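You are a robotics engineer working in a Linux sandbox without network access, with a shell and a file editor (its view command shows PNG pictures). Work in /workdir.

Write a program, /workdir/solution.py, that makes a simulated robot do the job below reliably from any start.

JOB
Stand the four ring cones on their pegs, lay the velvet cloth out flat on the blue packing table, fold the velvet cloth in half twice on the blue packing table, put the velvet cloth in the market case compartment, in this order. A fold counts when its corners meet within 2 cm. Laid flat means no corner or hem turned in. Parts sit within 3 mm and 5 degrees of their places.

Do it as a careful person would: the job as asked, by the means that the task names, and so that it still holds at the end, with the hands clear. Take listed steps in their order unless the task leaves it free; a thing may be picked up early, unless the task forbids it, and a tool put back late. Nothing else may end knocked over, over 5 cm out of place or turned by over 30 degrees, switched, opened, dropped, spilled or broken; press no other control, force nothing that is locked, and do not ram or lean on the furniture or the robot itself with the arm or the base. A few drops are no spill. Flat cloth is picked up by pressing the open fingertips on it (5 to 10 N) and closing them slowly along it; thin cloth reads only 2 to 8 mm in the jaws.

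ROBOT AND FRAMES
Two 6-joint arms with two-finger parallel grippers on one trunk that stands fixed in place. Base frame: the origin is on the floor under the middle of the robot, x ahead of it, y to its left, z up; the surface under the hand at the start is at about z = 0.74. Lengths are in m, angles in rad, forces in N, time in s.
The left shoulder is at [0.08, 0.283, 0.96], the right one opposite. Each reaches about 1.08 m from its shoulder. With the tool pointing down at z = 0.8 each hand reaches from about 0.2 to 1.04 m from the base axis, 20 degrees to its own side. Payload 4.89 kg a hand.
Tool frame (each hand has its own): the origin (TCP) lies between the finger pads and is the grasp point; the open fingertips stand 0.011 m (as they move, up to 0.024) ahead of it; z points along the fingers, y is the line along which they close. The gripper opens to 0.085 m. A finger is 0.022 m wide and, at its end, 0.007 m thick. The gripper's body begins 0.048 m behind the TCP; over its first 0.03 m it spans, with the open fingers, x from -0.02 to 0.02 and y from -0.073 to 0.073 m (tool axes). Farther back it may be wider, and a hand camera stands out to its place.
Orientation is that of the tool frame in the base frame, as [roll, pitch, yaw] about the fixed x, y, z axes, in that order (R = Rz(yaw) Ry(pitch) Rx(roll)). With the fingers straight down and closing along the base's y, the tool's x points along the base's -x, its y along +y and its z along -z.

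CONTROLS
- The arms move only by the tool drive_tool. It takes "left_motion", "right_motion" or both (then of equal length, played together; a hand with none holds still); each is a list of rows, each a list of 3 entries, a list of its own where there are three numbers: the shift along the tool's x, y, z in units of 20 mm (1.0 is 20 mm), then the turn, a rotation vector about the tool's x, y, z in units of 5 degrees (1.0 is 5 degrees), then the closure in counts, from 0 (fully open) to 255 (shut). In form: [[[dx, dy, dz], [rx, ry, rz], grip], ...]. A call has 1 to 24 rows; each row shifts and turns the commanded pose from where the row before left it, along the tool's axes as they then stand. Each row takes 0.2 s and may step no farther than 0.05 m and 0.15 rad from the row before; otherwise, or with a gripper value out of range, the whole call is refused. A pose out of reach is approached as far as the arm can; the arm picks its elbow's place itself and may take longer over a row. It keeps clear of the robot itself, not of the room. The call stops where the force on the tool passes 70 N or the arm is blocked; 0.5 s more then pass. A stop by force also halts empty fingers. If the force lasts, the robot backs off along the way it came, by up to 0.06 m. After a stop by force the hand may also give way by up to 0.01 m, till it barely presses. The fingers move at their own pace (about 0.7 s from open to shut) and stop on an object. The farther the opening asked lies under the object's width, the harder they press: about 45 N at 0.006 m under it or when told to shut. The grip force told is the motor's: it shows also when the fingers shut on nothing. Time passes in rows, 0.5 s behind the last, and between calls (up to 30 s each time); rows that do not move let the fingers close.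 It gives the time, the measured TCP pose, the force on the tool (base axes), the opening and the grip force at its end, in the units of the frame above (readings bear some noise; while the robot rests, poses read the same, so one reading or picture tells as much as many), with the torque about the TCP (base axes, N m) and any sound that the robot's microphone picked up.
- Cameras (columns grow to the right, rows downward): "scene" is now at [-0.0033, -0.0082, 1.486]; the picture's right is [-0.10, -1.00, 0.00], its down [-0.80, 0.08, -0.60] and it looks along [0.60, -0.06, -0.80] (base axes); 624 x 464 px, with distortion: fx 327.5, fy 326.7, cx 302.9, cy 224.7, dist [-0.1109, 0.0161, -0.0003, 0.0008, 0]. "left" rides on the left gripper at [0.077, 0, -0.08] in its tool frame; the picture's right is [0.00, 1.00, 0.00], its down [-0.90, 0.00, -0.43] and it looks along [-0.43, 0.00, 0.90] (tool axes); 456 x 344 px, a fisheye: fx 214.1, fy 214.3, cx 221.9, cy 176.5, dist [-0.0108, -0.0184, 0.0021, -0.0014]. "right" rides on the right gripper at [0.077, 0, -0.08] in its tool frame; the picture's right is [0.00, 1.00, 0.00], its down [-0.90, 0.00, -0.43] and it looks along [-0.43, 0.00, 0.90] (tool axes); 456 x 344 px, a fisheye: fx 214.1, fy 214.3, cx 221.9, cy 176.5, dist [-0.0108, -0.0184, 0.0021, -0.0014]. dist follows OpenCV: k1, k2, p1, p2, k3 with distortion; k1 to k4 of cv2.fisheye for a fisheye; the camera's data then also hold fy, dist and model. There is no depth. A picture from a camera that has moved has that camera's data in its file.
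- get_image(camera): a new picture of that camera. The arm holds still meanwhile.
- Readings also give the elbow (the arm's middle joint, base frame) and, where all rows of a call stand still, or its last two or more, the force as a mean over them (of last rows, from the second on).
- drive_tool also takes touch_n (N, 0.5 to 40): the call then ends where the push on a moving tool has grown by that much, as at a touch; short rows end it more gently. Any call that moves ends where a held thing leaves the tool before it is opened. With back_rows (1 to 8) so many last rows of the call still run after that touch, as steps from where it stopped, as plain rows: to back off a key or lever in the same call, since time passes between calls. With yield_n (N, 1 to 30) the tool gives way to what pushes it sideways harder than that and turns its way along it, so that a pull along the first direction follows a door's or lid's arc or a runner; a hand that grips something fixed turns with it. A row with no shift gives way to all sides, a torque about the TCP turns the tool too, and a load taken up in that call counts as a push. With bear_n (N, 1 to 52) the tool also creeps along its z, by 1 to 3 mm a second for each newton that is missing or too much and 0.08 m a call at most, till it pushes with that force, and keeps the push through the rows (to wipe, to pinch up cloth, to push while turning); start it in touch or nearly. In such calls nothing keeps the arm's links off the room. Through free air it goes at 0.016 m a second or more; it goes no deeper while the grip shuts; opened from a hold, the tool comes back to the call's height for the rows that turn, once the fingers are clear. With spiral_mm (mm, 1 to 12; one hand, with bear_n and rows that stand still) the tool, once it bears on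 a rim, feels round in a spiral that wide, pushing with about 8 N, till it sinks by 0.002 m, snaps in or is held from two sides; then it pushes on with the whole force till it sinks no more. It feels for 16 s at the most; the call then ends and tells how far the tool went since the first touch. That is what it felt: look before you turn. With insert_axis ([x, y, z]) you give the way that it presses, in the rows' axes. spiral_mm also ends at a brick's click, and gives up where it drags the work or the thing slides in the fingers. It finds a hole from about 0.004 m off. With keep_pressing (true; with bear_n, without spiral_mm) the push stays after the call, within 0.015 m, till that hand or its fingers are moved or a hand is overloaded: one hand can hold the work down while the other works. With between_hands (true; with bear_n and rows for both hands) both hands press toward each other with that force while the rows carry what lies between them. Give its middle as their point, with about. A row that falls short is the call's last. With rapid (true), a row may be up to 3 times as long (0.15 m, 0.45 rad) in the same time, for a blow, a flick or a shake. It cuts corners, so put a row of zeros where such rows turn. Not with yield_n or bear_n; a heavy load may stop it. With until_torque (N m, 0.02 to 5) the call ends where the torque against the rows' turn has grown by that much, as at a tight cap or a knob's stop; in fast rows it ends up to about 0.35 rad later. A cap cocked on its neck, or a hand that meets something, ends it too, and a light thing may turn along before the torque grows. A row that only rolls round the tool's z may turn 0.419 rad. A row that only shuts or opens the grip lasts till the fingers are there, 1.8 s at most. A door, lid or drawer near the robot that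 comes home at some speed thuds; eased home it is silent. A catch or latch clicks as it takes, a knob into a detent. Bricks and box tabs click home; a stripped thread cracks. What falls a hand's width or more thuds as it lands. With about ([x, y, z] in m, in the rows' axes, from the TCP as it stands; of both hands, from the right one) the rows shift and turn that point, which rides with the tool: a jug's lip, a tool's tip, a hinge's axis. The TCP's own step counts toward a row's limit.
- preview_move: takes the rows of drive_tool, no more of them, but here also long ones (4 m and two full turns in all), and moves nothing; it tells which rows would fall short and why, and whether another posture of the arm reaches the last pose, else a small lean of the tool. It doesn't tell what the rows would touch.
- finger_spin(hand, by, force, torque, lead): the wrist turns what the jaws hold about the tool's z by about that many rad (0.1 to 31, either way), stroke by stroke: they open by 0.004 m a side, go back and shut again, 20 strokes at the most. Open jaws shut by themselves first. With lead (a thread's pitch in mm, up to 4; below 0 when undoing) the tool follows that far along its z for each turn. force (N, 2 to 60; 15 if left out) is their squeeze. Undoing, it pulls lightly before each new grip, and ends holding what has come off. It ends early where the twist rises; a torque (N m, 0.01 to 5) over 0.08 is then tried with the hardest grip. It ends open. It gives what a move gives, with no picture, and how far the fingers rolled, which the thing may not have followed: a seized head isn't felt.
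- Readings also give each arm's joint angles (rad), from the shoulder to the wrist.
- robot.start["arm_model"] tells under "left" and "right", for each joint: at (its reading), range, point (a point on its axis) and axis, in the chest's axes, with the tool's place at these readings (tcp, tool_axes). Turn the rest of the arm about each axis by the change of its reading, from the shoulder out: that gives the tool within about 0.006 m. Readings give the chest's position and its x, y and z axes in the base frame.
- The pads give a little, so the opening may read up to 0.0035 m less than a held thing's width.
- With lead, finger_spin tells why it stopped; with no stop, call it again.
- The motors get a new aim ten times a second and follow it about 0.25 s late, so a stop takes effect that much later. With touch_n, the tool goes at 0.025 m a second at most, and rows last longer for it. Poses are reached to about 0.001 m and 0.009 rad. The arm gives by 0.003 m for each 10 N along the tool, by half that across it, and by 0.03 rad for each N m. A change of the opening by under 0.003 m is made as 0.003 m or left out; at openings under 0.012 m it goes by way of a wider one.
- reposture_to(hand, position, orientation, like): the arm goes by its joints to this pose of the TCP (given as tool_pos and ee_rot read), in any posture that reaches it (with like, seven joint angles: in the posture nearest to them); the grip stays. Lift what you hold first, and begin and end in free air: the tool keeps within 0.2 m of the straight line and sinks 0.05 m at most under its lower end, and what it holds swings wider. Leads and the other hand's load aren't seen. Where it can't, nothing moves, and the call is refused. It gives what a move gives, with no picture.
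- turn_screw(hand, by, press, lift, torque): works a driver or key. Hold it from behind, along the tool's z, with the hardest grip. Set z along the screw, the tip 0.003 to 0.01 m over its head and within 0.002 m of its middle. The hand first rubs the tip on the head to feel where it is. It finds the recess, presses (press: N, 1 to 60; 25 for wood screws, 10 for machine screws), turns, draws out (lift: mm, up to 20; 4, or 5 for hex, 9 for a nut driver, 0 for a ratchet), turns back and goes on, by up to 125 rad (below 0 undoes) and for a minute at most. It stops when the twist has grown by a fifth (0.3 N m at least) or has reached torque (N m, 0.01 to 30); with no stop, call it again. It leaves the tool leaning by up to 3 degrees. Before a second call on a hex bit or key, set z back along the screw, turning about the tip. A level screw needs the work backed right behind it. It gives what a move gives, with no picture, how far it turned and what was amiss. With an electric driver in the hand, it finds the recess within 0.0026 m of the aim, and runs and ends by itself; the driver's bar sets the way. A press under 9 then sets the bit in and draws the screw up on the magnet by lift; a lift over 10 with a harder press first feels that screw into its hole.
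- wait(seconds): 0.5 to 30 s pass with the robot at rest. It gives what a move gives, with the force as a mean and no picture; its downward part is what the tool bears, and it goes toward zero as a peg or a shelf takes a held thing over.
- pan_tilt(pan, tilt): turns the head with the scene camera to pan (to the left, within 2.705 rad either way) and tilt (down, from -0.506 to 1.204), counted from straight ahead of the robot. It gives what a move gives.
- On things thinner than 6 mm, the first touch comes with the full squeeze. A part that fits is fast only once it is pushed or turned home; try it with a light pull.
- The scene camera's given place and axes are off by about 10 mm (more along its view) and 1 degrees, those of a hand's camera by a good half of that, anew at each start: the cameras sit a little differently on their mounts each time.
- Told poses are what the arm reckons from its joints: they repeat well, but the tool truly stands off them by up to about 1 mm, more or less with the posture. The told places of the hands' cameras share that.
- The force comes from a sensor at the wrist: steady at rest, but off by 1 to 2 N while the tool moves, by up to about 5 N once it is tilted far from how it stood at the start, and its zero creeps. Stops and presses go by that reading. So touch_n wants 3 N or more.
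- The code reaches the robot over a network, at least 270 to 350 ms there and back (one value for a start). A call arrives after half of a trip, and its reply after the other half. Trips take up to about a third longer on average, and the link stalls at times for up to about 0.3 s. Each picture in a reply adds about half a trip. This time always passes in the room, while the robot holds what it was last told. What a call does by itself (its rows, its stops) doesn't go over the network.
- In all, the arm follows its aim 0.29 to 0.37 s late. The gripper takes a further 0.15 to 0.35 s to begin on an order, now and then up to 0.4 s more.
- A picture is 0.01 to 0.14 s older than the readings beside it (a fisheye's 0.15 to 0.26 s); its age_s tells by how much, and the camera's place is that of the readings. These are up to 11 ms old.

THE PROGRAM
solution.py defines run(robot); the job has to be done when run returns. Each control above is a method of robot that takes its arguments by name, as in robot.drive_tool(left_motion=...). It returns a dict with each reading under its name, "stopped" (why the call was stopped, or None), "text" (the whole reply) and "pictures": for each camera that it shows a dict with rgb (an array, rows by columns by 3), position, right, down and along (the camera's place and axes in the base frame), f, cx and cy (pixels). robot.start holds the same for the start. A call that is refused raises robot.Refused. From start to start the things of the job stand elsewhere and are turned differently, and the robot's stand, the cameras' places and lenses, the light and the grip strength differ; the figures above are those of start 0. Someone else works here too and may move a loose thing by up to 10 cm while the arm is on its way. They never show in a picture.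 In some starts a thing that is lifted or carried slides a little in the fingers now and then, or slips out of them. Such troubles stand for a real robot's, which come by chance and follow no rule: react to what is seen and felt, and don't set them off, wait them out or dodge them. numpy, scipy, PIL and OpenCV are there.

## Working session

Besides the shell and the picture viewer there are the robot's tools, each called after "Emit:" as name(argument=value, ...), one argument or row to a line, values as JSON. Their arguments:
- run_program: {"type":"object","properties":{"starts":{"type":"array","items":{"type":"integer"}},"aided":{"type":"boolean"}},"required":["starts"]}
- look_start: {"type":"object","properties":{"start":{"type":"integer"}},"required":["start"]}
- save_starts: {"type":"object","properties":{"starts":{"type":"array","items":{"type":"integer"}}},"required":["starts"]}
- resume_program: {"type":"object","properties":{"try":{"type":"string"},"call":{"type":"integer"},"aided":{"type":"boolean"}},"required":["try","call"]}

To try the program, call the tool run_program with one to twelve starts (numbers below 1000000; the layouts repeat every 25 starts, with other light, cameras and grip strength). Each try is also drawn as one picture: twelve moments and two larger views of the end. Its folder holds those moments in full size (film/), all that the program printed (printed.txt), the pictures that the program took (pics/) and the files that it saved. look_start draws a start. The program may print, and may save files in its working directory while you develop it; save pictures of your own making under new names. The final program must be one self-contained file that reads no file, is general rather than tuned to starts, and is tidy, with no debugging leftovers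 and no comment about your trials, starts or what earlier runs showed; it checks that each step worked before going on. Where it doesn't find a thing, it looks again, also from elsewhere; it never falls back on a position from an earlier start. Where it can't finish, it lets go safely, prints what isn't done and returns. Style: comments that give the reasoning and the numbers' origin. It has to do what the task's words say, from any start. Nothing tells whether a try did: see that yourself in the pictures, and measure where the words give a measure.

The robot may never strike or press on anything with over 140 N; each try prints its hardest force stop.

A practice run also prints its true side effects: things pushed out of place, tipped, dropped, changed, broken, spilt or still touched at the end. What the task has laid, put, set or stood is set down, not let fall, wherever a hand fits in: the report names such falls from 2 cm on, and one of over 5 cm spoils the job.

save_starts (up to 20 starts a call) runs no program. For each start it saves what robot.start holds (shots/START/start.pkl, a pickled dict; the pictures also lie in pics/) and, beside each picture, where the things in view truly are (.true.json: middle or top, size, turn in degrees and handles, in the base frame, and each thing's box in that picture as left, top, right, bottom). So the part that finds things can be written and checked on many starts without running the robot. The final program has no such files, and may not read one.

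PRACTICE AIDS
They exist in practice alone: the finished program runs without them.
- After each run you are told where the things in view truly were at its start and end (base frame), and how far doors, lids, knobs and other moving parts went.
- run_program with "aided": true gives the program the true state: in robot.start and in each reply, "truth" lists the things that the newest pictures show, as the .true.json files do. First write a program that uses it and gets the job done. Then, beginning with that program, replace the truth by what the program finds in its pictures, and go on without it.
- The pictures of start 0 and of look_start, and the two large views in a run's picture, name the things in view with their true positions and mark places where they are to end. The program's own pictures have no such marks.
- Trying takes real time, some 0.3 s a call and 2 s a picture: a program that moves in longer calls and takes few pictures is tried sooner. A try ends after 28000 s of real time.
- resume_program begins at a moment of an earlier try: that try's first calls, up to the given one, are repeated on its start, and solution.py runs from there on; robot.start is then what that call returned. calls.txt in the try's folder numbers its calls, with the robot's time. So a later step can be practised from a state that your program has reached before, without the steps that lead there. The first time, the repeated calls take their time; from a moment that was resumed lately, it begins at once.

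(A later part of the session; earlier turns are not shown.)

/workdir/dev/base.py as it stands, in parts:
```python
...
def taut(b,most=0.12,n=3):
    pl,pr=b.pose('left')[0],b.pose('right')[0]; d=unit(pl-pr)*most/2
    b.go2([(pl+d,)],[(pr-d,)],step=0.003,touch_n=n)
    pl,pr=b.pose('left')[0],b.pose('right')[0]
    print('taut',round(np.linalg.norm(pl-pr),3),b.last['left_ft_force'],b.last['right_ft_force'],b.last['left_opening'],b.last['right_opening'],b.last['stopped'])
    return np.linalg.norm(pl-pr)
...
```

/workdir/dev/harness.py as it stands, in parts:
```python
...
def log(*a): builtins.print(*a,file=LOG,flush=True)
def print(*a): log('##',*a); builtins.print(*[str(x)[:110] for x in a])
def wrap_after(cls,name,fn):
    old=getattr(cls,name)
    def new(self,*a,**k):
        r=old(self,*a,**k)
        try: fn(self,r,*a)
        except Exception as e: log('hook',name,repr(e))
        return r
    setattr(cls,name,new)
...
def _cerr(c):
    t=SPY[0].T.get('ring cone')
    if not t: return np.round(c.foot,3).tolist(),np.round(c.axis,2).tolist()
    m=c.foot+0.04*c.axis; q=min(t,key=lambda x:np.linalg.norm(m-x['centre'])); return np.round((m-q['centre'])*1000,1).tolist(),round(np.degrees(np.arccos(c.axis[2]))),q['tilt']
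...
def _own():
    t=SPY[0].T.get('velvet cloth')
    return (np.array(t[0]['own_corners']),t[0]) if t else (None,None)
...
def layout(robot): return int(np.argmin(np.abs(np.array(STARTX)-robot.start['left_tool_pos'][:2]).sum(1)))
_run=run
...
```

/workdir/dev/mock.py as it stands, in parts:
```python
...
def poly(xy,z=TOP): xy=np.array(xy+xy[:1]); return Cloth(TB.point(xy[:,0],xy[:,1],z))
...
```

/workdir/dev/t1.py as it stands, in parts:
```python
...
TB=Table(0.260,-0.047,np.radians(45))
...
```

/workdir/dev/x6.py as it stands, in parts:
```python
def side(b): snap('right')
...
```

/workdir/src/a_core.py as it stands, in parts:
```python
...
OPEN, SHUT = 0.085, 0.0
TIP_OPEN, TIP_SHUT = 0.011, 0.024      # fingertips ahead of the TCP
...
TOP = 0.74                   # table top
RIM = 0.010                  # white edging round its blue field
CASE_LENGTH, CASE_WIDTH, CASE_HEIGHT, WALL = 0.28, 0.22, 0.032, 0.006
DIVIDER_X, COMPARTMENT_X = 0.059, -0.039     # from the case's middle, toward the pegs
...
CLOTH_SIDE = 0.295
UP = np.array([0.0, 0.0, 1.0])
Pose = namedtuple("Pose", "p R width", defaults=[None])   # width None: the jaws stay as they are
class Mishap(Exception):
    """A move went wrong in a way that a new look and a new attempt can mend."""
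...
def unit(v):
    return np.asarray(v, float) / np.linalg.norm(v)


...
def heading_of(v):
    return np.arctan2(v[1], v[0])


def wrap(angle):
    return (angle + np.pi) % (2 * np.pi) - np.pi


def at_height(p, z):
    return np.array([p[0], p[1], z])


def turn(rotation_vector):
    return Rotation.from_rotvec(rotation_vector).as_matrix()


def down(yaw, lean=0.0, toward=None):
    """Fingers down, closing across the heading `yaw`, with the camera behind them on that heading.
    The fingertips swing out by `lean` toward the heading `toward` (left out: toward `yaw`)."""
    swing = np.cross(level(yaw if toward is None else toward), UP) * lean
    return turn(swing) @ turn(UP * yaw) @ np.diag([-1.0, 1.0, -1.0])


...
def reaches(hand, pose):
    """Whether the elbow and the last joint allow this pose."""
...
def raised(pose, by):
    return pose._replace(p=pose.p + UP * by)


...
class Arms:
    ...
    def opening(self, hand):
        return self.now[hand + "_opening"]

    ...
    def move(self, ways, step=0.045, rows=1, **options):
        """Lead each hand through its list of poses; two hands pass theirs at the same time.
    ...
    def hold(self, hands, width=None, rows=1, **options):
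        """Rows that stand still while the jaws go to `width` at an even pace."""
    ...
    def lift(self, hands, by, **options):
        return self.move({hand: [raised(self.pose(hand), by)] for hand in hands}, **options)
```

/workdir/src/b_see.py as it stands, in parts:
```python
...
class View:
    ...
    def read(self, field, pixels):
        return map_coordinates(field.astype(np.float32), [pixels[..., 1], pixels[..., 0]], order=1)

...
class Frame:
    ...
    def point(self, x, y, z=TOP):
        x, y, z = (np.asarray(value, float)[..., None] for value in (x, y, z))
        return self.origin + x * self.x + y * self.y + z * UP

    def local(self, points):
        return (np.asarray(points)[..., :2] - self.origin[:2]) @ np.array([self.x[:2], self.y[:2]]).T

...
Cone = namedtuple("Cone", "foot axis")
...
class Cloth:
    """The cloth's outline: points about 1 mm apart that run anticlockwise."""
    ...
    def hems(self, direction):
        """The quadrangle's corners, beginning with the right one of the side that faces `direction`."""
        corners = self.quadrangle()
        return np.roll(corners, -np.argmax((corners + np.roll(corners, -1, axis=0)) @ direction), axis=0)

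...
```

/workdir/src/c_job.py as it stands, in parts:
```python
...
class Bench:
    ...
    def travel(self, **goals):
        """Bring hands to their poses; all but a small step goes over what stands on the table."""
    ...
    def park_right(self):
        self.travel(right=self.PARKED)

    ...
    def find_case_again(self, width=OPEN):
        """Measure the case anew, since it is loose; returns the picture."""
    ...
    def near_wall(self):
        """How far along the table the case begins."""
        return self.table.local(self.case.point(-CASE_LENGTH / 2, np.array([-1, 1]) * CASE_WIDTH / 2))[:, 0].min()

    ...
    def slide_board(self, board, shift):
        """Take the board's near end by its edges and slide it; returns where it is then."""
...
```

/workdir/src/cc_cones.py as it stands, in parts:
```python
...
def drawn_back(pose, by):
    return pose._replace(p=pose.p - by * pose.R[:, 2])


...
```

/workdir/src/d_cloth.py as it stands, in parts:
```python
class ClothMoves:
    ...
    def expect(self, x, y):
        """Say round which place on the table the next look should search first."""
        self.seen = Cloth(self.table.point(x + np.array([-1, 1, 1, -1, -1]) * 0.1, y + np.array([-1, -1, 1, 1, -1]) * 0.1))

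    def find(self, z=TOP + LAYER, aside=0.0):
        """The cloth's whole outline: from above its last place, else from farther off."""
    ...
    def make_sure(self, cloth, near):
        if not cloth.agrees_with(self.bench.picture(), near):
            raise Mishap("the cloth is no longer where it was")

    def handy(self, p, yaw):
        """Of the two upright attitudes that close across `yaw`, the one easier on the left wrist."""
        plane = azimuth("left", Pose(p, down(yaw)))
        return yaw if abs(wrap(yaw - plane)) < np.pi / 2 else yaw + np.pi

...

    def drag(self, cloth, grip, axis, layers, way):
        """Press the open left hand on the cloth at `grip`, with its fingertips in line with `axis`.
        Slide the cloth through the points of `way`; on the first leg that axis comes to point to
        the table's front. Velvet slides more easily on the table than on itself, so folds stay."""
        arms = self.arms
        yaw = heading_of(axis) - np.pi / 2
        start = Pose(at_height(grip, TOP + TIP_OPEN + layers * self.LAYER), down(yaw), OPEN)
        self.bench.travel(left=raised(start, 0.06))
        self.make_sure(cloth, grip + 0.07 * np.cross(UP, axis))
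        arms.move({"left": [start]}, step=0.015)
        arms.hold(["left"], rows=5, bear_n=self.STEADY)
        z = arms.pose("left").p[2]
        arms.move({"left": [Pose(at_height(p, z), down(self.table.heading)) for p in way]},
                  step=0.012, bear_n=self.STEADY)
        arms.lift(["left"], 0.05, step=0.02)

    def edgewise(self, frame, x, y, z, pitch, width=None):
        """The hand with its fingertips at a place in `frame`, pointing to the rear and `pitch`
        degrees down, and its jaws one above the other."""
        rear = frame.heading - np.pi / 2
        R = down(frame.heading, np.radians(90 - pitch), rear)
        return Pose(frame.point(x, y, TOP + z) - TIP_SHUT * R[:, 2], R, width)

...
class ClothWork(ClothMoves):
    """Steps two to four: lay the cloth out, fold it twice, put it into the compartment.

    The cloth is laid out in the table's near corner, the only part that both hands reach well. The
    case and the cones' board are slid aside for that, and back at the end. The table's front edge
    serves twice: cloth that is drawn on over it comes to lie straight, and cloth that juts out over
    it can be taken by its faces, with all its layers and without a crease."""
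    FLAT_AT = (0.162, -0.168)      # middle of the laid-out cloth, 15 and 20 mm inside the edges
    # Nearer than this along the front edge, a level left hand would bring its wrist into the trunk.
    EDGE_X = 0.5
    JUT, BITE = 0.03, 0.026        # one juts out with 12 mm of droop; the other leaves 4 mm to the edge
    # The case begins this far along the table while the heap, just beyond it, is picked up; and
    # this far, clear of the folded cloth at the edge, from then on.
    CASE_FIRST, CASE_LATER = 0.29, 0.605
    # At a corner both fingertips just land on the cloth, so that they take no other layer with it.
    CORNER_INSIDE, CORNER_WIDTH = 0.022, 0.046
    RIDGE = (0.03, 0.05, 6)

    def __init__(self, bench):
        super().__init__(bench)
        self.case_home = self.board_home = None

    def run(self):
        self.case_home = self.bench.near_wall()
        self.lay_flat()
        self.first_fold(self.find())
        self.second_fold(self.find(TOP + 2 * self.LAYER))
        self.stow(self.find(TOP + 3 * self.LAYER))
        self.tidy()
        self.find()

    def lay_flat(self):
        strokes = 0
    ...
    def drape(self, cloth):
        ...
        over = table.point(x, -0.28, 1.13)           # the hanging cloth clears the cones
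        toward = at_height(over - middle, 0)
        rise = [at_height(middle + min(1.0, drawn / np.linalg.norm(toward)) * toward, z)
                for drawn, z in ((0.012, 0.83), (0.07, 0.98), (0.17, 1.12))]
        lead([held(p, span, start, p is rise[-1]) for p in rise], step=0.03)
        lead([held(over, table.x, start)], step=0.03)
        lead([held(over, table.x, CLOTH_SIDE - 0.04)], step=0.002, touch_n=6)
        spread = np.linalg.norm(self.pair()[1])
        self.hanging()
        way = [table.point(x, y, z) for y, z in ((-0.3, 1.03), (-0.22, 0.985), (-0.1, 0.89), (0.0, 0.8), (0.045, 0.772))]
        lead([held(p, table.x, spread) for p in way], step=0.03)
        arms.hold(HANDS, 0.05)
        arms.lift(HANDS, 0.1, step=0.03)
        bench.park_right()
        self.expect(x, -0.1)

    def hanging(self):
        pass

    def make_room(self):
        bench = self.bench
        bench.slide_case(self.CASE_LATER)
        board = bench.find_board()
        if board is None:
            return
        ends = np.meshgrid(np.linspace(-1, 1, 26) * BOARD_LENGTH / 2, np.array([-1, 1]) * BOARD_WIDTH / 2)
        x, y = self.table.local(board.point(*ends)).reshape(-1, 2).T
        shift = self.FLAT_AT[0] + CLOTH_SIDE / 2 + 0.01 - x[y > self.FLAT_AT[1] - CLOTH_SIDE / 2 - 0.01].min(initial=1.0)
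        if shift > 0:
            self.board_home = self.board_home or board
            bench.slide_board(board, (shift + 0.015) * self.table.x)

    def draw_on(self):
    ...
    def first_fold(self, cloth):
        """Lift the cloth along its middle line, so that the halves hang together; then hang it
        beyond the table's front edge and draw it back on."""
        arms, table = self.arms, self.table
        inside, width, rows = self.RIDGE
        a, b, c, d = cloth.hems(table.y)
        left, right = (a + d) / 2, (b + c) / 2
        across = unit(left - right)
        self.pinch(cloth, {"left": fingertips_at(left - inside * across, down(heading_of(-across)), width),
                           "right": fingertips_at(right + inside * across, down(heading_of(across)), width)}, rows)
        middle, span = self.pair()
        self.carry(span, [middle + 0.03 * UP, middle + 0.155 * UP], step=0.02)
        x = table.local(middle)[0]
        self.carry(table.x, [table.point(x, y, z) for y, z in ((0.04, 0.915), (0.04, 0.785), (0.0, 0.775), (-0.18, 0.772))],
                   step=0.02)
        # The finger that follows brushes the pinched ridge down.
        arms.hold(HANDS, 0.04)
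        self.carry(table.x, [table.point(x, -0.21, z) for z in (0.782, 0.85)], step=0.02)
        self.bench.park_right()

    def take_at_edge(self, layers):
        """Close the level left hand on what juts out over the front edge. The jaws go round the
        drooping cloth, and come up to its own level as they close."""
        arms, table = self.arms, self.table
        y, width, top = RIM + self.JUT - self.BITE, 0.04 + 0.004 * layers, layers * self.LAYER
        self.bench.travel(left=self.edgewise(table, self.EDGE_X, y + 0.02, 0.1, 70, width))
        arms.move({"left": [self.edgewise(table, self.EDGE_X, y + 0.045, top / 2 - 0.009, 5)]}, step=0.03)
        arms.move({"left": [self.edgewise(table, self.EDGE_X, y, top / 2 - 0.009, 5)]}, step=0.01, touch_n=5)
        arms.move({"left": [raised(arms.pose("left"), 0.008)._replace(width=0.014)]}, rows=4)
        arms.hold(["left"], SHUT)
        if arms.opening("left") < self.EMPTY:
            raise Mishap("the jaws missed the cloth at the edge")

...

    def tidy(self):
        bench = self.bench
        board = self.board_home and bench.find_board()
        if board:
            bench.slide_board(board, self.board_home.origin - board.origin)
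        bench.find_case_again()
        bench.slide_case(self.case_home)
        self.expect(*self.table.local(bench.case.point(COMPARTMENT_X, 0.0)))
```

```bash
cd /workdir && cat dev/x6.py dev/harness.py dev/build.sh dev/x2.py dev/x7.py
```

```text
def side(b): snap('right')
def grip_edge(w,x,layers,width):
    A,T=w.arms,w.table; y=RIM+0.0025; mid=layers*0.0012
    w.bench.travel(left=w.edgewise(T,x,y+0.02,0.1,70,width))
    A.move({'left':[w.edgewise(T,x,y+0.04,mid-0.005,5)]},step=0.03)
    A.move({'left':[w.edgewise(T,x,y,mid-0.005,5)]},step=0.01,touch_n=5); own('in')
    A.move({'left':[raised(A.pose('left'),0.004)._replace(width=0.014)]},rows=4); A.hold(['left'],SHUT); own('gripped'); log('## g',A.now['left_finger_force'])
def drag2(w,cloth,grip,axis,layers,way,spin):
    A=w.arms; T=w.table
    yaw=heading_of(axis)-np.pi/2; turn_by=wrap(T.heading-yaw) if spin is None else spin
    plane=azimuth('left',Pose(grip,down(yaw)))
    yaw=min((yaw,yaw+np.pi),key=lambda y:abs(wrap(y+turn_by/2-plane)))
    start=Pose(at_height(grip,TOP+TIP_OPEN+layers*0.003),down(yaw),OPEN)
    w.bench.travel(left=raised(start,0.06)); A.move({'left':[start]},step=0.015); A.hold(['left'],rows=5,bear_n=4); z=A.pose('left').p[2]
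    A.move({'left':[Pose(at_height(p,z),down(yaw+turn_by)) for p in way]},step=0.012,bear_n=4); A.lift(['left'],0.05,step=0.02); own('dragged')
def fold2(b,A,w,SIDE,OFF,P1,SLACK,END,JUT=0.021,X=0.5):
    T=b.table
    w.expect(0.16,-0.12); cloth=w.find(TOP+0.003)
    a,bb,c,d=cloth.hems(SIDE*T.x); middle,axis=(a+bb+c+d)/4,(a+bb-c-d)/2
    crease=RIM+JUT-np.linalg.norm(axis)/2; xm=X+SIDE*(CLOTH_SIDE/4-OFF)
    drag2(w,cloth,middle,unit(axis),2,[T.point(x,crease) for x in (T.local(middle)[0],xm)],None)
    b.travel(right=Pose(T.point(0.27,-0.15,TOP+0.07),down(T.heading,0.8),OPEN))
    grip_edge(w,X,2,0.04)
    def held(y,z,most):
        for pitch in range(int(most),0,-1):
            pose=w.edgewise(T,X,crease+y,z,pitch); pose=pose._replace(p=pose.p-(0.0295-JUT+0.0025)*pose.R[:,2])
            if reaches('left',pose): return pose
    r=0.118
    zs=np.r_[np.linspace(0.008,0.11,12),r-0.003,r]
    up=[held((r**P1-z**P1)**(1/P1),0.003+z,min(90,5+85*z/0.05)) for z in zs]
    A.move({'left':up},step=0.02); own('90')
    dn=[held((r-SLACK)*np.cos(np.radians(g)),0.003+0.005*(g-90)/90+r*np.sin(np.radians(g)),min(g,135)) for g in range(95,END+1,5)]
    A.move({'left':dn},step=0.02); own('end'); side(b)
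    A.hold(['left'],0.03,rows=2); own('open')
    p=A.pose('left'); tip=p.p+TIP_SHUT*p.R[:,2]; y=T.local(tip)[1]; z=tip[2]-TOP
    A.move({'left':[w.edgewise(T,X,y-0.035,z-0.005,100)]},step=0.008); own('back'); side(b)
    A.move({'left':[w.edgewise(T,X,y-0.035,z+0.05,90)]},step=0.02); own('away')
    w.expect(xm,crease-0.07); return w.find(TOP+0.009)
def stow2(b,A,w,cloth,SIDE,OFF,LOW,DRAG,JUT=0.024,X=0.5):
    T=b.table
    a,bb,c,d=cloth.hems(-T.y); axis=unit(a+bb-c-d); back=CLOTH_SIDE/4
    xm=X-SIDE*(CLOTH_SIDE/4-OFF); grip=(a+bb)/2-back*axis
    spin=wrap(T.heading+np.pi/2-heading_of(axis)-np.pi)+np.pi
    drag2(w,cloth,grip,axis,4,[T.point(0.47,-0.12),T.point(xm,RIM+JUT-back)],spin); side(b)
    grip_edge(w,X,4,0.046)
    R=0.125
    way=[w.edgewise(T,X,RIM+0.0025-R+R*np.cos(np.radians(g)),0.005+R*np.sin(np.radians(g)),min(90,g+20*np.sin(np.radians(2*g))+5)) for g in range(5,91,5)]+[w.edgewise(T,X,-0.11,0.19,90)]
    A.move({'left':way},step=0.015); own('hang'); side(b); snap('left')
    x=COMPARTMENT_X+0.008+X-xm
    A.move({'left':[w.edgewise(b.case,x,-0.09,0.19,90),w.edgewise(b.case,x,-0.09,0.135,90)]},step=0.02); own('over')
    R=0.125
    arc=[w.edgewise(b.case,x,-0.09+DRAG*(90-g)/(90-LOW)+R*np.cos(np.radians(g)),0.01+R*np.sin(np.radians(g)),max(40,g+8*np.sin(np.radians(2*g)))) for g in range(85,LOW-1,-5)]
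    A.move({'left':arc[:9]},step=0.012); own('45'); snap('left')
    A.move({'left':arc[9:]},step=0.012); own('laid'); snap('left')
    A.hold(['left'],0.02,rows=2); own('open')
    here=A.pose('left'); A.move({'left':[Pose(here.p-k*here.R[:,2]+u*UP,here.R) for k,u in ((0.03,0.0),(0.04,0.05))]},step=0.01); own('away')
    b.find_case_again()

# ---- dev harness
import pickle, time, builtins
np.set_printoptions(precision=4, suppress=True, linewidth=200)
class Spy:
    def __init__(s, robot): s.r=robot; s.start=robot.start; s.last=robot.start; s.Refused=robot.Refused; s.n=0; s.calls=0; s.T={}; s.note(robot.start)
    def note(s, r):
        T={}
        for t in r.get('truth') or []: T.setdefault(t['name'],[]).append(t)
        s.T.update(T)
    def get_image(s, **kw):
        r=s.r.get_image(**kw); s.calls+=1; s.note(r)
        pickle.dump((r['pictures'][kw['camera']],{k:v for k,v in r.items() if k!='pictures'},{k:v for k,v in s.last.items() if k!='pictures'},BENCH[0].mount if BENCH else None),open('p%02d.pkl'%s.n,'wb')); s.n+=1
        return r
    def drive_tool(s, **kw):
        s.last=r=s.r.drive_tool(**kw); s.calls+=1; s.note(r)
        extra=[l for l in r['text'].split('\n') if not l.startswith(('t:','left_','right_','chest','head','left joints','right joints'))]
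        log('call',s.calls,'t',r['t'],{k:v for k,v in kw.items() if 'motion' not in k},*[(r[h+'_tool_pos'],r[h+'_opening'],r[h+'_finger_force'],r[h+'_ft_force']) for h in HANDS if h+'_motion' in kw],' | '.join(extra)[:300])
        o=_own()[0]
        if o is not None and BENCH and BENCH[0].table: log('    own',s.calls,np.round(np.c_[BENCH[0].table.local(o),o[:,2]-TOP]*1000).astype(int).tolist(),'hands',[np.round(np.r_[BENCH[0].table.local(np.array(r[h+'_tool_pos'])),r[h+'_tool_pos'][2]-TOP]*1000).astype(int).tolist() for h in HANDS])
        return r
    def __getattr__(s,k): return getattr(s.r,k)
BENCH=[]; SPY=[]; LOG=open('log.txt','w')
def log(*a): builtins.print(*a,file=LOG,flush=True)
def print(*a): log('##',*a); builtins.print(*[str(x)[:110] for x in a])
def wrap_after(cls,name,fn):
    old=getattr(cls,name)
    def new(self,*a,**k):
        r=old(self,*a,**k)
        try: fn(self,r,*a)
        except Exception as e: log('hook',name,repr(e))
        return r
    setattr(cls,name,new)
wrap_after(Bench,'__init__',lambda s,r,*a:BENCH.append(s))
def _case(b,r,*a):
    t=SPY[0].T.get('market case'); log('## case',b.case.values(),'table',b.table.values(),'mount',b.mount,'pic',SPY[0].n)
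    if t: log('## case err',(b.case.origin[:2]-t[0]['centre'][:2])*1000,round(np.degrees(wrap(b.case.heading-np.pi))-t[0]['yaw'],1))
wrap_after(Bench,'calibrate',_case); wrap_after(Bench,'find_case_again',_case)
def _cerr(c):
    t=SPY[0].T.get('ring cone')
    if not t: return np.round(c.foot,3).tolist(),np.round(c.axis,2).tolist()
    m=c.foot+0.04*c.axis; q=min(t,key=lambda x:np.linalg.norm(m-x['centre'])); return np.round((m-q['centre'])*1000,1).tolist(),round(np.degrees(np.arccos(c.axis[2]))),q['tilt']
wrap_after(ConeWork,'survey',lambda s,r:log('## survey',len(r[0]),[_cerr(c) for c in r[2]],'pic',SPY[0].n))
wrap_after(ConeWork,'take',lambda s,r,g,*a:log('## take err',_cerr(Cone(g.p-UP*0.036,UP))))
wrap_after(ConeWork,'seat',lambda s,r,g:log('## seat err',(s.arms.pose('left').p-g.p)*1000))
def _own():
    t=SPY[0].T.get('velvet cloth')
    return (np.array(t[0]['own_corners']),t[0]) if t else (None,None)
def _cl(tag):
    def f(s,r,*a):
        o,t=_own(); extra=''
        if tag=='find':
            q=r.hems(s.table.y); extra='quad %s sides %s miss %.3f area %.4f pic %d'%(np.round(s.table.local(q)*1000).astype(int).tolist(),np.round(np.linalg.norm(np.roll(q,-1,0)-q,axis=1)*1000).astype(int).tolist(),r.shortfalls(*((.295,.295) if r.area>0.06 else (.295,.1475) if r.area>0.033 else (.1475,.1475)))[2].max(),r.area,SPY[0].n-1)
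        if o is None: return log('##',tag,'call',SPY[0].calls,extra)
        q=np.round(np.c_[s.table.local(o),o[:,2]-TOP]*1000).astype(int)
        if tag in ('pinch','take_at_edge'): extra=' '.join('o%.1f g%.0f'%(s.arms.opening(h)*1000,s.arms.now[h+'_finger_force']) for h in HANDS)
        D=np.linalg.norm(o[:,None]-o[None],axis=2)*1000; H=np.linalg.norm((o[:,None]-o[None])[...,:2],axis=2)*1000
        if tag=='first_fold': extra='GAPS %s'%np.round(np.sort(D[np.triu_indices(4,1)])[:2]).tolist()
        if tag in ('second_fold','stow','tidy'): extra='GAP3d %.0f level %.0f'%(D.max(),H.max())
        log('##',tag,'call',SPY[0].calls,'own',q.tolist(),'open',t['lies_open'],'top',t['top_z'],extra)
    return f
for n in ('find','pinch','drape','draw_on','smooth','lay_flat','first_fold','second_fold','stow','drag','take_at_edge','tidy'): wrap_after(ClothWork,n,_cl(n))
wrap_after(ClothWork,'free_corners',lambda s,r,*a:log('## corners',[[(np.round(s.table.local(c.point),3).tolist(),round(np.degrees(c.angle))) for c in p] for p in r[:3]]))
wrap_after(ClothWork,'corner_pinch',lambda s,r,h,*a:log('## pinch pose',h,r and (s.table.local(r.p),np.degrees(attitude(h,r)))))
wrap_after(Bench,'find_board',lambda s,r:log('## board',r and (s.table.local(r.origin),np.degrees(r.heading)),[(s.table.local(np.array(t['centre'])),t['yaw']+180) for t in SPY[0].T.get('grey cone board',[])],'pic',SPY[0].n-1))
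wrap_after(ConeWork,'run',lambda s,r:log('## CONES DONE call',SPY[0].calls,'t',s.arms.now['t']))
def _scene(s,r,*a):
    SPY[0].get_image(camera='scene'); log('## spread',np.linalg.norm(s.pair()[1]),s.arms.force('left'),'pic',SPY[0].n-1)
wrap_after(ClothWork,'hanging',_cl('hanging')); wrap_after(ClothWork,'hanging',_scene)
def restore(robot,table,case,mount):
    b=Bench(robot); b.table=Table(*table); b.case=Frame(*case); b.mount=np.array(mount); w=ClothWork(b)
    for h in HANDS:
        if robot.start[h+'_finger_force']>5: b.arms.width[h]=SHUT
    return b,b.arms,w
def own(tag=''):
    o,t=_own(); tb=BENCH[0].table; q=np.c_[tb.local(o),o[:,2]-TOP]; A=BENCH[0].arms
    log('##',tag,'call',SPY[0].calls,'own',np.round(q*1000).astype(int).tolist(),'top',t['top_z'],'hands',[np.round(np.r_[tb.local(A.pose(h).p),A.pose(h).p[2]-TOP,A.opening(h)]*1000,1).tolist() for h in HANDS],'pic',SPY[0].n); return o
def snap(*cams):
    for c in cams: SPY[0].get_image(camera=c)
STARTX= [[0.5, 0.3483], [0.5201, 0.4208], [0.6326, 0.3267], [0.5537, 0.418], [0.6131, 0.3561], [0.6057, 0.3905], [0.5781, 0.4381], [0.5116, 0.3038], [0.5292, 0.3723], [0.508, 0.3763], [0.66, 0.3613], [0.6521, 0.4642], [0.6572, 0.3939], [0.58, 0.3157], [0.5697, 0.4232], [0.552, 0.3899], [0.5781, 0.4671], [0.6484, 0.4307], [0.648, 0.4691], [0.6171, 0.4536], [0.5106, 0.3756], [0.5577, 0.3889], [0.4906, 0.2711], [0.62, 0.3717], [0.522, 0.4187]]
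def layout(robot): return int(np.argmin(np.abs(np.array(STARTX)-robot.start['left_tool_pos'][:2]).sum(1)))
_run=run
def run(robot):
    import traceback
    SPY.append(Spy(robot)); t0=time.time()
    try: (globals().get('dev_run') or _run)(SPY[0])
    except Exception as e: log('## CRASH',traceback.format_exc()); builtins.print('CRASH',repr(e)[:80])
    finally: log('## real',round(time.time()-t0),'t',SPY[0].last['t'])
#!/bin/bash
# build.sh [extra files]: dev build with harness; build.sh final: clean build
cd /workdir
if [ "$1" = final ]; then cat src/*.py > solution.py; else cat src/*.py dev/harness.py "$@" > solution.py; fi
python3 -m py_compile solution.py && echo built
def dev_run(robot):
    k=layout(robot); v=[(0.03,0.05,6),(0.059,0.05,6),(0.03,0.044,6),(0.044,0.047,8)][k%4]; log('## variant',k,v)
    ClothWork.RIDGE=v
    _run(robot)
def dev_run(robot):
    b,A,w=restore(robot,[0.262,-0.0489,0.7904],[0.8814,0.3951,0.848],[0.007,-0.0013,-0.0041,0.0123,0.0006,0.0008])
    w.expect(0.5,-0.19); cloth=w.find(TOP+0.009)
    stow2(b,A,w,cloth,-1,0.04,5,0.018)
```

```bash
cd /workdir && cp src/d_cloth.py dev/old2_d_cloth.py && python3 - <<'EOF'
import re
s=open('src/d_cloth.py').read()

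# ---- drag, take_at_edge
a=s.index('    def drag(self'); b=s.index('    def edgewise(self')
s=s[:a]+'''    def drag(self, cloth, grip, axis, spin, way):
        """Press the open left hand on the cloth at `grip`, with its fingertips in line with `axis`.
        Slide the cloth through the points of `way`, turning it by `spin` on the first leg. Velvet
        slides more easily on the table than on itself, so folds stay as they are."""
        arms = self.arms
        yaw = self.handy(grip, heading_of(axis) - np.pi / 2 + spin / 2) - spin / 2
        start = Pose(at_height(grip, cloth.middle[2] + self.LAYER + TIP_OPEN), down(yaw), OPEN)
        self.bench.travel(left=raised(start, 0.06))
        self.make_sure(cloth, grip + 0.07 * np.cross(UP, axis))
        arms.move({"left": [start]}, step=0.015)
        arms.hold(["left"], rows=5, bear_n=self.STEADY)
        z = arms.pose("left").p[2]
        arms.move({"left": [Pose(at_height(p, z), down(yaw + spin)) for p in way]}, step=0.012, bear_n=self.STEADY)
        arms.lift(["left"], 0.05, step=0.02)

'''+s[b:]
s=s.replace('''    JUT, BITE = 0.03, 0.026        # one juts out with 12 mm of droop; the other leaves 4 mm to the edge
''','''    BITE_Y = RIM + 0.0025          # the fingertips stay just clear of the table's edge
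''')
s=s.replace('''    RIDGE = (0.03, 0.05, 6)
''','''    RIDGE = (0.03, 0.044, 6)
    OFF, SLACK, OFF2 = 0.068, 0.01, 0.042
''')
s=s.replace('''        self.case_home = self.board_home = None

    def run(self):
        self.case_home = self.bench.near_wall()
        self.lay_flat()
        self.first_fold(self.find())
        self.second_fold(self.find(TOP + 2 * self.LAYER))
        self.stow(self.find(TOP + 3 * self.LAYER))
        self.tidy()
        self.find()
''','''        self.case_home = self.board_home = None
        self.open_side = None      # the way in which the hems of the first fold face

    def run(self):
        self.case_home = self.bench.near_wall()
        self.lay_flat()
        self.first_fold(self.find())
        self.second_fold(self.find())
        self.stow(self.find(TOP + 3 * self.LAYER))
        self.tidy()
        self.find(TOP + WALL + 3 * self.LAYER)
''')
s=s.replace('''        self.hanging()
''','').replace('''    def hanging(self):
        pass

''','')
s=s.replace('''        shift = self.FLAT_AT[0] + CLOTH_SIDE / 2 + 0.01 - x[y > self.FLAT_AT[1] - CLOTH_SIDE / 2 - 0.01].min(initial=1.0)
        if shift > 0:
            self.board_home = self.board_home or board
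            bench.slide_board(board, (shift + 0.015) * self.table.x)
''','''        # Clear of the folded strip that is slid along the front edge, and of the laid-out cloth.
        back = max(0.0, y.max() + CLOTH_SIDE - 0.012)
        beside = y - back > self.FLAT_AT[1] - CLOTH_SIDE / 2 - 0.01
        along = max(0.0, self.FLAT_AT[0] + CLOTH_SIDE / 2 + 0.025 - x[beside].min(initial=1.0))
        if back > 0.006 or along > 0.012:
            self.board_home = self.board_home or board
            bench.slide_board(board, along * self.table.x - back * self.table.y)
''')
s=s.replace('''        self.bench.park_right()

    def take_at_edge''','''        self.bench.park_right()
        self.open_side = table.y

    def take_at_edge''')
a=s.index('    def take_at_edge(self'); b=s.index('    def tidy(self')
s=s[:a]+'''    def bring_to_edge(self, cloth, end, jut, inside):
        """Slide the folded cloth till its end that faces `end` juts out over the front edge, with
        EDGE_X lying `inside` its open side. Returns the cloth as seen there, and its middle."""
        table = self.table
        a, b, c, d = cloth.hems(end)
        half = np.linalg.norm(a + b - c - d) / 4
        aside = (CLOTH_SIDE / 4 - inside) * np.sign(np.cross(end, self.open_side)[2])
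        goal = table.point(self.EDGE_X + aside, RIM + jut - half)
        for _ in range(4):
            # What juts out droops, so the cloth is located by its other end.
            axis = unit(a + b - c - d)
            middle = (c + d) / 2 + half * axis
            spin = wrap(heading_of(table.y) - heading_of(axis))
            x, y = table.local(middle)
            if abs(spin) < 0.045 and np.all(np.abs(table.local(goal) - (x, y)) < (0.008, 0.004)):
                return cloth, middle
            # It is turned first, where its corners clear the case and stay on the table.
            room = table.point(min(x, self.EDGE_X - 0.03), min(table.local(goal)[1], -0.115))
            self.drag(cloth, middle, axis, spin, [room, goal] if abs(spin) > 0.2 else [goal])
            self.open_side = turn(UP * spin) @ self.open_side
            self.expect(*table.local(goal))
            cloth = self.find(cloth.middle[2])
            a, b, c, d = cloth.hems(table.y)
        raise Mishap("the cloth didn't slide to the table's edge")

    def take_at_edge(self, layers):
        """Close the level left hand on what juts out over the front edge. The jaws go round the
        drooping cloth, and come up to its own level as they close."""
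        arms, table = self.arms, self.table
        width, z = 0.034 + layers * self.LAYER, layers * 0.0012 - 0.005
        self.bench.travel(left=self.edgewise(table, self.EDGE_X, self.BITE_Y + 0.02, 0.1, 70, width))
        arms.move({"left": [self.edgewise(table, self.EDGE_X, self.BITE_Y + 0.04, z, 5)]}, step=0.03)
        arms.move({"left": [self.edgewise(table, self.EDGE_X, self.BITE_Y, z, 5)]}, step=0.01, touch_n=5)
        arms.move({"left": [raised(arms.pose("left"), 0.004)._replace(width=0.014)]}, rows=4)
        arms.hold(["left"], SHUT)
        if arms.opening("left") < self.EMPTY:
            raise Mishap("the jaws missed the cloth at the edge")

    def second_fold(self, cloth):
        """Turn the folded cloth so that one end juts out, and carry that end over to the other."""
        arms, table = self.arms, self.table
        cloth, middle = self.bring_to_edge(cloth, np.cross(UP, self.open_side), 0.021, self.OFF)
        crease = table.local(middle)[1]
        self.take_at_edge(2)
        # The cloth bends 11 mm ahead of the fingertips, which is 0.118 from the crease.
        ahead, radius = 0.011, 0.118

        def held(y, z, most):       # the hand leans back as far as it can reach, up to `most`
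            for pitch in range(int(most), 0, -1):
                pose = drawn_back(self.edgewise(table, self.EDGE_X, crease + y, self.LAYER + z, pitch), ahead)
                if reaches("left", pose):
                    return pose
            raise Mishap("the fold is out of reach")

        # On the way up the end is kept slack and turned upright early; a taut one would pull the
        # lower half along. On the way down it is nearly taut, so that the crease comes to the middle.
        up = [held((radius ** 1.35 - z ** 1.35) ** (1 / 1.35), z, min(90, 5 + 85 * z / 0.05))
              for z in np.r_[np.linspace(0.008, 0.11, 12), radius - 0.003, radius]]
        over = [held(-(radius - self.SLACK) * np.sin(angle), radius * np.cos(angle) + 0.003 * angle, 90 + min(45, np.degrees(angle)))
                for angle in np.radians(np.arange(5, 76, 5))]
        arms.move({"left": up}, step=0.02)
        arms.move({"left": over}, step=0.02)
        arms.hold(["left"], 0.03, rows=2)
        here = arms.pose("left")
        tips = here.p + TIP_SHUT * here.R[:, 2]
        y, z = table.local(tips)[1] - 0.035, tips[2] - TOP
        arms.move({"left": [self.edgewise(table, self.EDGE_X, y, z - 0.005, 100)]}, step=0.008)
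        arms.move({"left": [self.edgewise(table, self.EDGE_X, y, z + 0.05, 90)]}, step=0.02)
        self.expect(self.EDGE_X, crease - CLOTH_SIDE / 4)

    def stow(self, cloth):
        """Take the folded cloth by its four hems, which keeps them together, and lay it into the
        compartment the same way up."""
        bench, arms, table = self.bench, self.arms, self.table
        cloth, middle = self.bring_to_edge(cloth, np.cross(self.open_side, UP), 0.024, self.OFF2)
        bench.find_case_again()
        self.take_at_edge(4)
        radius = 0.125          # from the fingertips to the crease

        def arc(frame, x, y, z, degrees, lead, least):
            angle = np.radians(degrees)
            return self.edgewise(frame, x, y + radius * np.cos(angle), z + radius * np.sin(angle),
                                 np.clip(degrees + lead * np.sin(2 * angle), least, 90))

        # From 0.19 m the crease hangs 25 mm above the case's walls. The cloth goes a little toward
        # the divider, to leave room for the fingers that pull the case.
        x = COMPARTMENT_X + 0.008 + self.EDGE_X - table.local(middle)[0]
        arms.move({"left": [arc(table, self.EDGE_X, self.BITE_Y - radius, 0.005, degrees, 24, 12) for degrees in range(5, 91, 5)]
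                   + [self.edgewise(table, self.EDGE_X, -0.11, 0.19, 90)]}, step=0.015)
        arms.move({"left": [self.edgewise(bench.case, x, -0.09, z, 90) for z in (0.19, 0.135)]}, step=0.02)
        # The crease lands first and is drawn along by 18 mm, which keeps the layers taut. Pitched by
        # 50 degrees the hand clears the case's front wall.
        arms.move({"left": [arc(bench.case, x, -0.09 + 0.018 * (90 - degrees) / 85, 0.01, degrees, 8, 50)
                            for degrees in range(85, 4, -5)]}, step=0.012)
        arms.hold(["left"], 0.02, rows=2)
        here = arms.pose("left")
        arms.move({"left": [drawn_back(here, 0.03), raised(drawn_back(here, 0.04), 0.05)]}, step=0.01)
        self.expect(*table.local(bench.case.point(COMPARTMENT_X, 0.0)))
        self.find(TOP + WALL + 3 * self.LAYER)

'''+s[b:]
open('src/d_cloth.py','w').write(s)

h=open('dev/harness.py').read()
h=h.replace("wrap_after(ConeWork,'take',lambda s,r,g,*a:log('## take err',_cerr(Cone(g.p-UP*0.036,UP))))","wrap_after(ConeWork,'take',lambda s,r,g,*a:log('## take',g.across,'w',round(g.pose.width,3),'o',s.arms.opening('left'),'lean',round(np.degrees(np.arccos(-g.pose.R[2,2]))),'z',round(g.pose.p[2]-TOP,3),'call',SPY[0].calls))\nwrap_after(ConeWork,'look_closely',lambda s,r,*a:log('## close',_cerr(r),'pic',SPY[0].n))\nwrap_after(ConeWork,'stand_up',lambda s,r,*a:log('## stood up; call',SPY[0].calls))\nwrap_after(Bench,'case_is_in_place',lambda s,r,*a:r or log('## CASE NOT IN PLACE pic',SPY[0].n-1))")
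h=h.replace("lambda s,r,g:log('## seat err',(s.arms.pose('left').p-g.p)*1000))","lambda s,r,g,*a:log('## seat',r,np.round((s.arms.pose('left').p-g.p)*1000,1),'call',SPY[0].calls))")
a=h.index('def _scene'); b=h.index('def restore')
h=h[:a]+h[b:]
h=h.replace("        o=_own()[0]\n","        if 'touch_n' in kw and 'right_motion' in kw: log('## spread',round(np.linalg.norm(np.array(r['left_tool_pos'])-r['right_tool_pos']),3),bool(r['stopped']),'call',s.calls)\n        o=_own()[0]\n")
h=h.replace("'drag','take_at_edge'","'drag','bring_to_edge','take_at_edge'")
h=h.replace("r.area,SPY[0].n-1)","r.area,SPY[0].n-1)+' box %s'%np.round(np.sort(cv2.minAreaRect(r.points[:,:2].astype(np.float32)*1000)[1])).tolist()")
h=h.replace("if tag in ('second_fold','stow','tidy'):","if tag=='find' and D.max()<80: extra+=' GAP3d %.0f level %.0f'%(D.max(),H.max())\n        if tag in ('second_fold','stow','tidy'):")
open('dev/harness.py','w').write(h)
EOF
cat > dev/x2.py <<'EOF'
def dev_run(robot):
    k=layout(robot); v=[(0.068,0.010),(0.068,0.006),(0.056,0.010),(0.056,0.006)][k%4]; log('## variant',k,v)
    ClothWork.OFF,ClothWork.SLACK=v
    _run(robot)
EOF
cat dev/mock.py dev/m1.py dev/cl.sh dev/lg.sh dev/r.sh; dev/build.sh dev/x2.py
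```

```text
from t1 import *
class Mock:
    """kinematic stand-in: integrates rows, checks limits; no pictures"""
    def __init__(s):
        s.P={'left':Pose(np.array([0.5,0.35,1.01]),down(0),OPEN),'right':Pose(np.array([0.28,-0.27,1.05]),down(np.pi/4),OPEN)}; s.t=0; s.thick=0.003; s.start=s.reply(); s.n=0
    def reply(s):
        r=dict(stopped=None,text='',t=s.t)
        for h,p in s.P.items(): r[h+'_tool_pos']=p.p; r[h+'_ee_rot']=Rotation.from_matrix(p.R).as_euler('xyz'); r[h+'_opening']=max(p.width,s.thick); r[h+'_ft_force']=[0,0,0]
        return r
    def drive_tool(s,**kw):
        s.n+=1
        for h in HANDS:
            for d,r,g in kw.get(h+'_motion',[]):
                d=np.array(d)*0.02; r=np.radians(r)*5; assert np.linalg.norm(d)<0.0501 and np.linalg.norm(r)<0.1501,(d,r)
                p=s.P[h]; s.P[h]=p=Pose(p.p+p.R@d,p.R@turn(r),OPEN*(1-g/255))
                if not reaches(h,p): print('  no reach',s.n,h,TB.local(p.p),p.p[2],np.degrees(attitude(h,p)))
        s.t+=0.9+0.2*len(kw.get('left_motion') or kw.get('right_motion'))
        return s.reply()
def poly(xy,z=TOP): xy=np.array(xy+xy[:1]); return Cloth(TB.point(xy[:,0],xy[:,1],z))
def bench(near=0.315):
    m=Mock(); b=Bench(m); b.table=TB; b.case=Frame(*TB.point(near+0.14,-0.14)[:2],TB.heading); b.picture=lambda:None; b.find_case_again=lambda *a:None; return m,b
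from mock import *
m,b=bench(); Cloth.agrees_with=lambda *a:True
A,B=[find_cloth(load('runs/'+f+'.pkl'),TB,TOP)[0] for f in ('021_start5/p24','021_start5/p25')]
w=ClothWork(b); w.find=lambda *a,**k:B if k else A
w.hanging=lambda:print('hang',[np.degrees(attitude(h,b.arms.pose(h))) for h in HANDS])
w.drape(A); print('drape',m.t)
b.find_board=lambda:Frame(*TB.point(0.37,-0.29)[:2],TB.heading); m.thick=0.056
w.find=lambda *a,**k:w.seen; w.draw_on(); print('draw',m.t); m.thick=0.003
F=poly([[0.015,-0.315],[0.31,-0.315],[0.31,-0.02],[0.015,-0.02]]); P,O,S=F.shortfalls(.295,.295); [w.smooth(P[i],O[i],S[i]) for i in range(len(P))]; w.first_fold(F); print('fold',m.t)
w.second_fold(poly([[0.015,-0.195],[0.31,-0.195],[0.31,-0.047],[0.015,-0.047]])); print('fold',m.t)
w.stow(poly([[0.425,-0.26],[0.575,-0.26],[0.575,-0.11],[0.425,-0.11]])); print('stow',m.t,m.n)
w.case_home=0.25; w.tidy(); print(m.t)
#!/bin/bash
# cl.sh run tags : compact cloth lines
for d in /workdir/runs/$1*; do echo "== $(basename $d) $(grep -m1 '^## variant' $d/log.txt | cut -c12-)"; grep -E "^## (${2:-lay_flat|first_fold|second_fold|stow}) " $d/log.txt | sed 's/^## //; s/, /,/g; s/ own//; s/ call//; s/open [0-9.]* //' | cut -c1-${3:-140}; done
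#!/bin/bash
# lg.sh run pattern : '##' lines of the logs
for d in /workdir/runs/$1*; do echo "== $(basename $d)"; grep '^##' $d/log.txt | grep -E "${2:-.}" | sed 's/^## //; s/array//g; s/, /,/g' | cut -c1-${3:-230}; done
#!/bin/bash
grep '^##' /workdir/runs/$1*/log.txt | sed 's/^## //; s/, /,/g; s/,\[[-0-9.,]*\]\] pic/] pic/; s/ own / /; s/call //' | cut -c1-${2:-170}
built
```

```bash
cd /workdir && cat > dev/m1.py <<'EOF'
from mock import *
m,b=bench(0.605); Cloth.agrees_with=lambda *a:True
w=ClothWork(b)
F=poly([[0.015,-0.315],[0.31,-0.315],[0.31,-0.02],[0.015,-0.02]]); w.first_fold(F); print('fold',m.t)
seq=[poly([[0.42,-0.264],[0.568,-0.264],[0.568,0.01],[0.42,0.01]]),poly([[0.458,-0.1135],[0.606,-0.1135],[0.606,0.01],[0.458,0.01]]),None]
w.find=lambda *a,**k:seq.pop(0)
w.second_fold(poly([[0.015,-0.195],[0.31,-0.195],[0.31,-0.047],[0.015,-0.047]])); print('fold',m.t,TB.local(TB.origin+w.open_side))
w.stow(poly([[0.42,-0.264],[0.568,-0.264],[0.568,-0.116],[0.42,-0.116]])); print('stow',m.t,m.n,TB.local(TB.origin+w.open_side))
EOF
cat dev/t1.py; cd dev && python3 m1.py
```

```text
import sys,glob,pickle,time; sys.path.insert(0,'dev')
exec(''.join(open(f).read() for f in sorted(glob.glob('src/*.py'))))
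np.set_printoptions(precision=4,suppress=True,linewidth=170)
def load(f,mount=None,hand='left'):
    d=pickle.load(open(f,'rb')); cam,r,l=d[:3]
    if mount is None: mount=d[3] if len(d)>3 and d[3] is not None else np.zeros(6)
    v=View(cam,Pose(np.array(l[hand+'_tool_pos']),Rotation.from_euler('xyz',l[hand+'_ee_rot']).as_matrix(),l[hand+'_opening']),mount); v.truth=r.get('truth',[]); v.last=l
    v.T={}
    for t in v.truth: v.T.setdefault(t['name'],[]).append(t)
    return v
TB=Table(0.260,-0.047,np.radians(45))
def masks(v,tb=TB):
    im=v.picture['rgb'][:,:,::-1].copy()//2
    im[v.is_table()]=(120,60,0); im[v.is_wood()]=(0,70,120); im[v.is_velvet()]=(120,0,120); return im
def sheet(ims,cols,name='a'):
    H=max(i.shape[0] for i in ims); W=max(i.shape[1] for i in ims)
    ims=[np.pad(i,((0,H-i.shape[0]),(0,W-i.shape[1]),(0,0))) for i in ims]
    while len(ims)%cols: ims.append(ims[0]*0)
    cv2.imwrite('view/'+name+'.png',np.vstack([np.hstack(ims[i:i+cols]) for i in range(0,len(ims),cols)]))Traceback (most recent call last):
  File "/workdir/dev/m1.py", line 1, in <module>
    from mock import *
  File "/workdir/dev/mock.py", line 1, in <module>
    from t1 import *
  File "/workdir/dev/t1.py", line 3, in <module>
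    np.set_printoptions(precision=4,suppress=True,linewidth=170)
    ^^
NameError: name 'np' is not defined
```

```bash
cd /workdir && python3 dev/m1.py
```

```text
fold 28.500000000000007
fold 76.00000000000003 [ 1. -0.]
stow 128.50000000000006 47 [-1.  0.]
```

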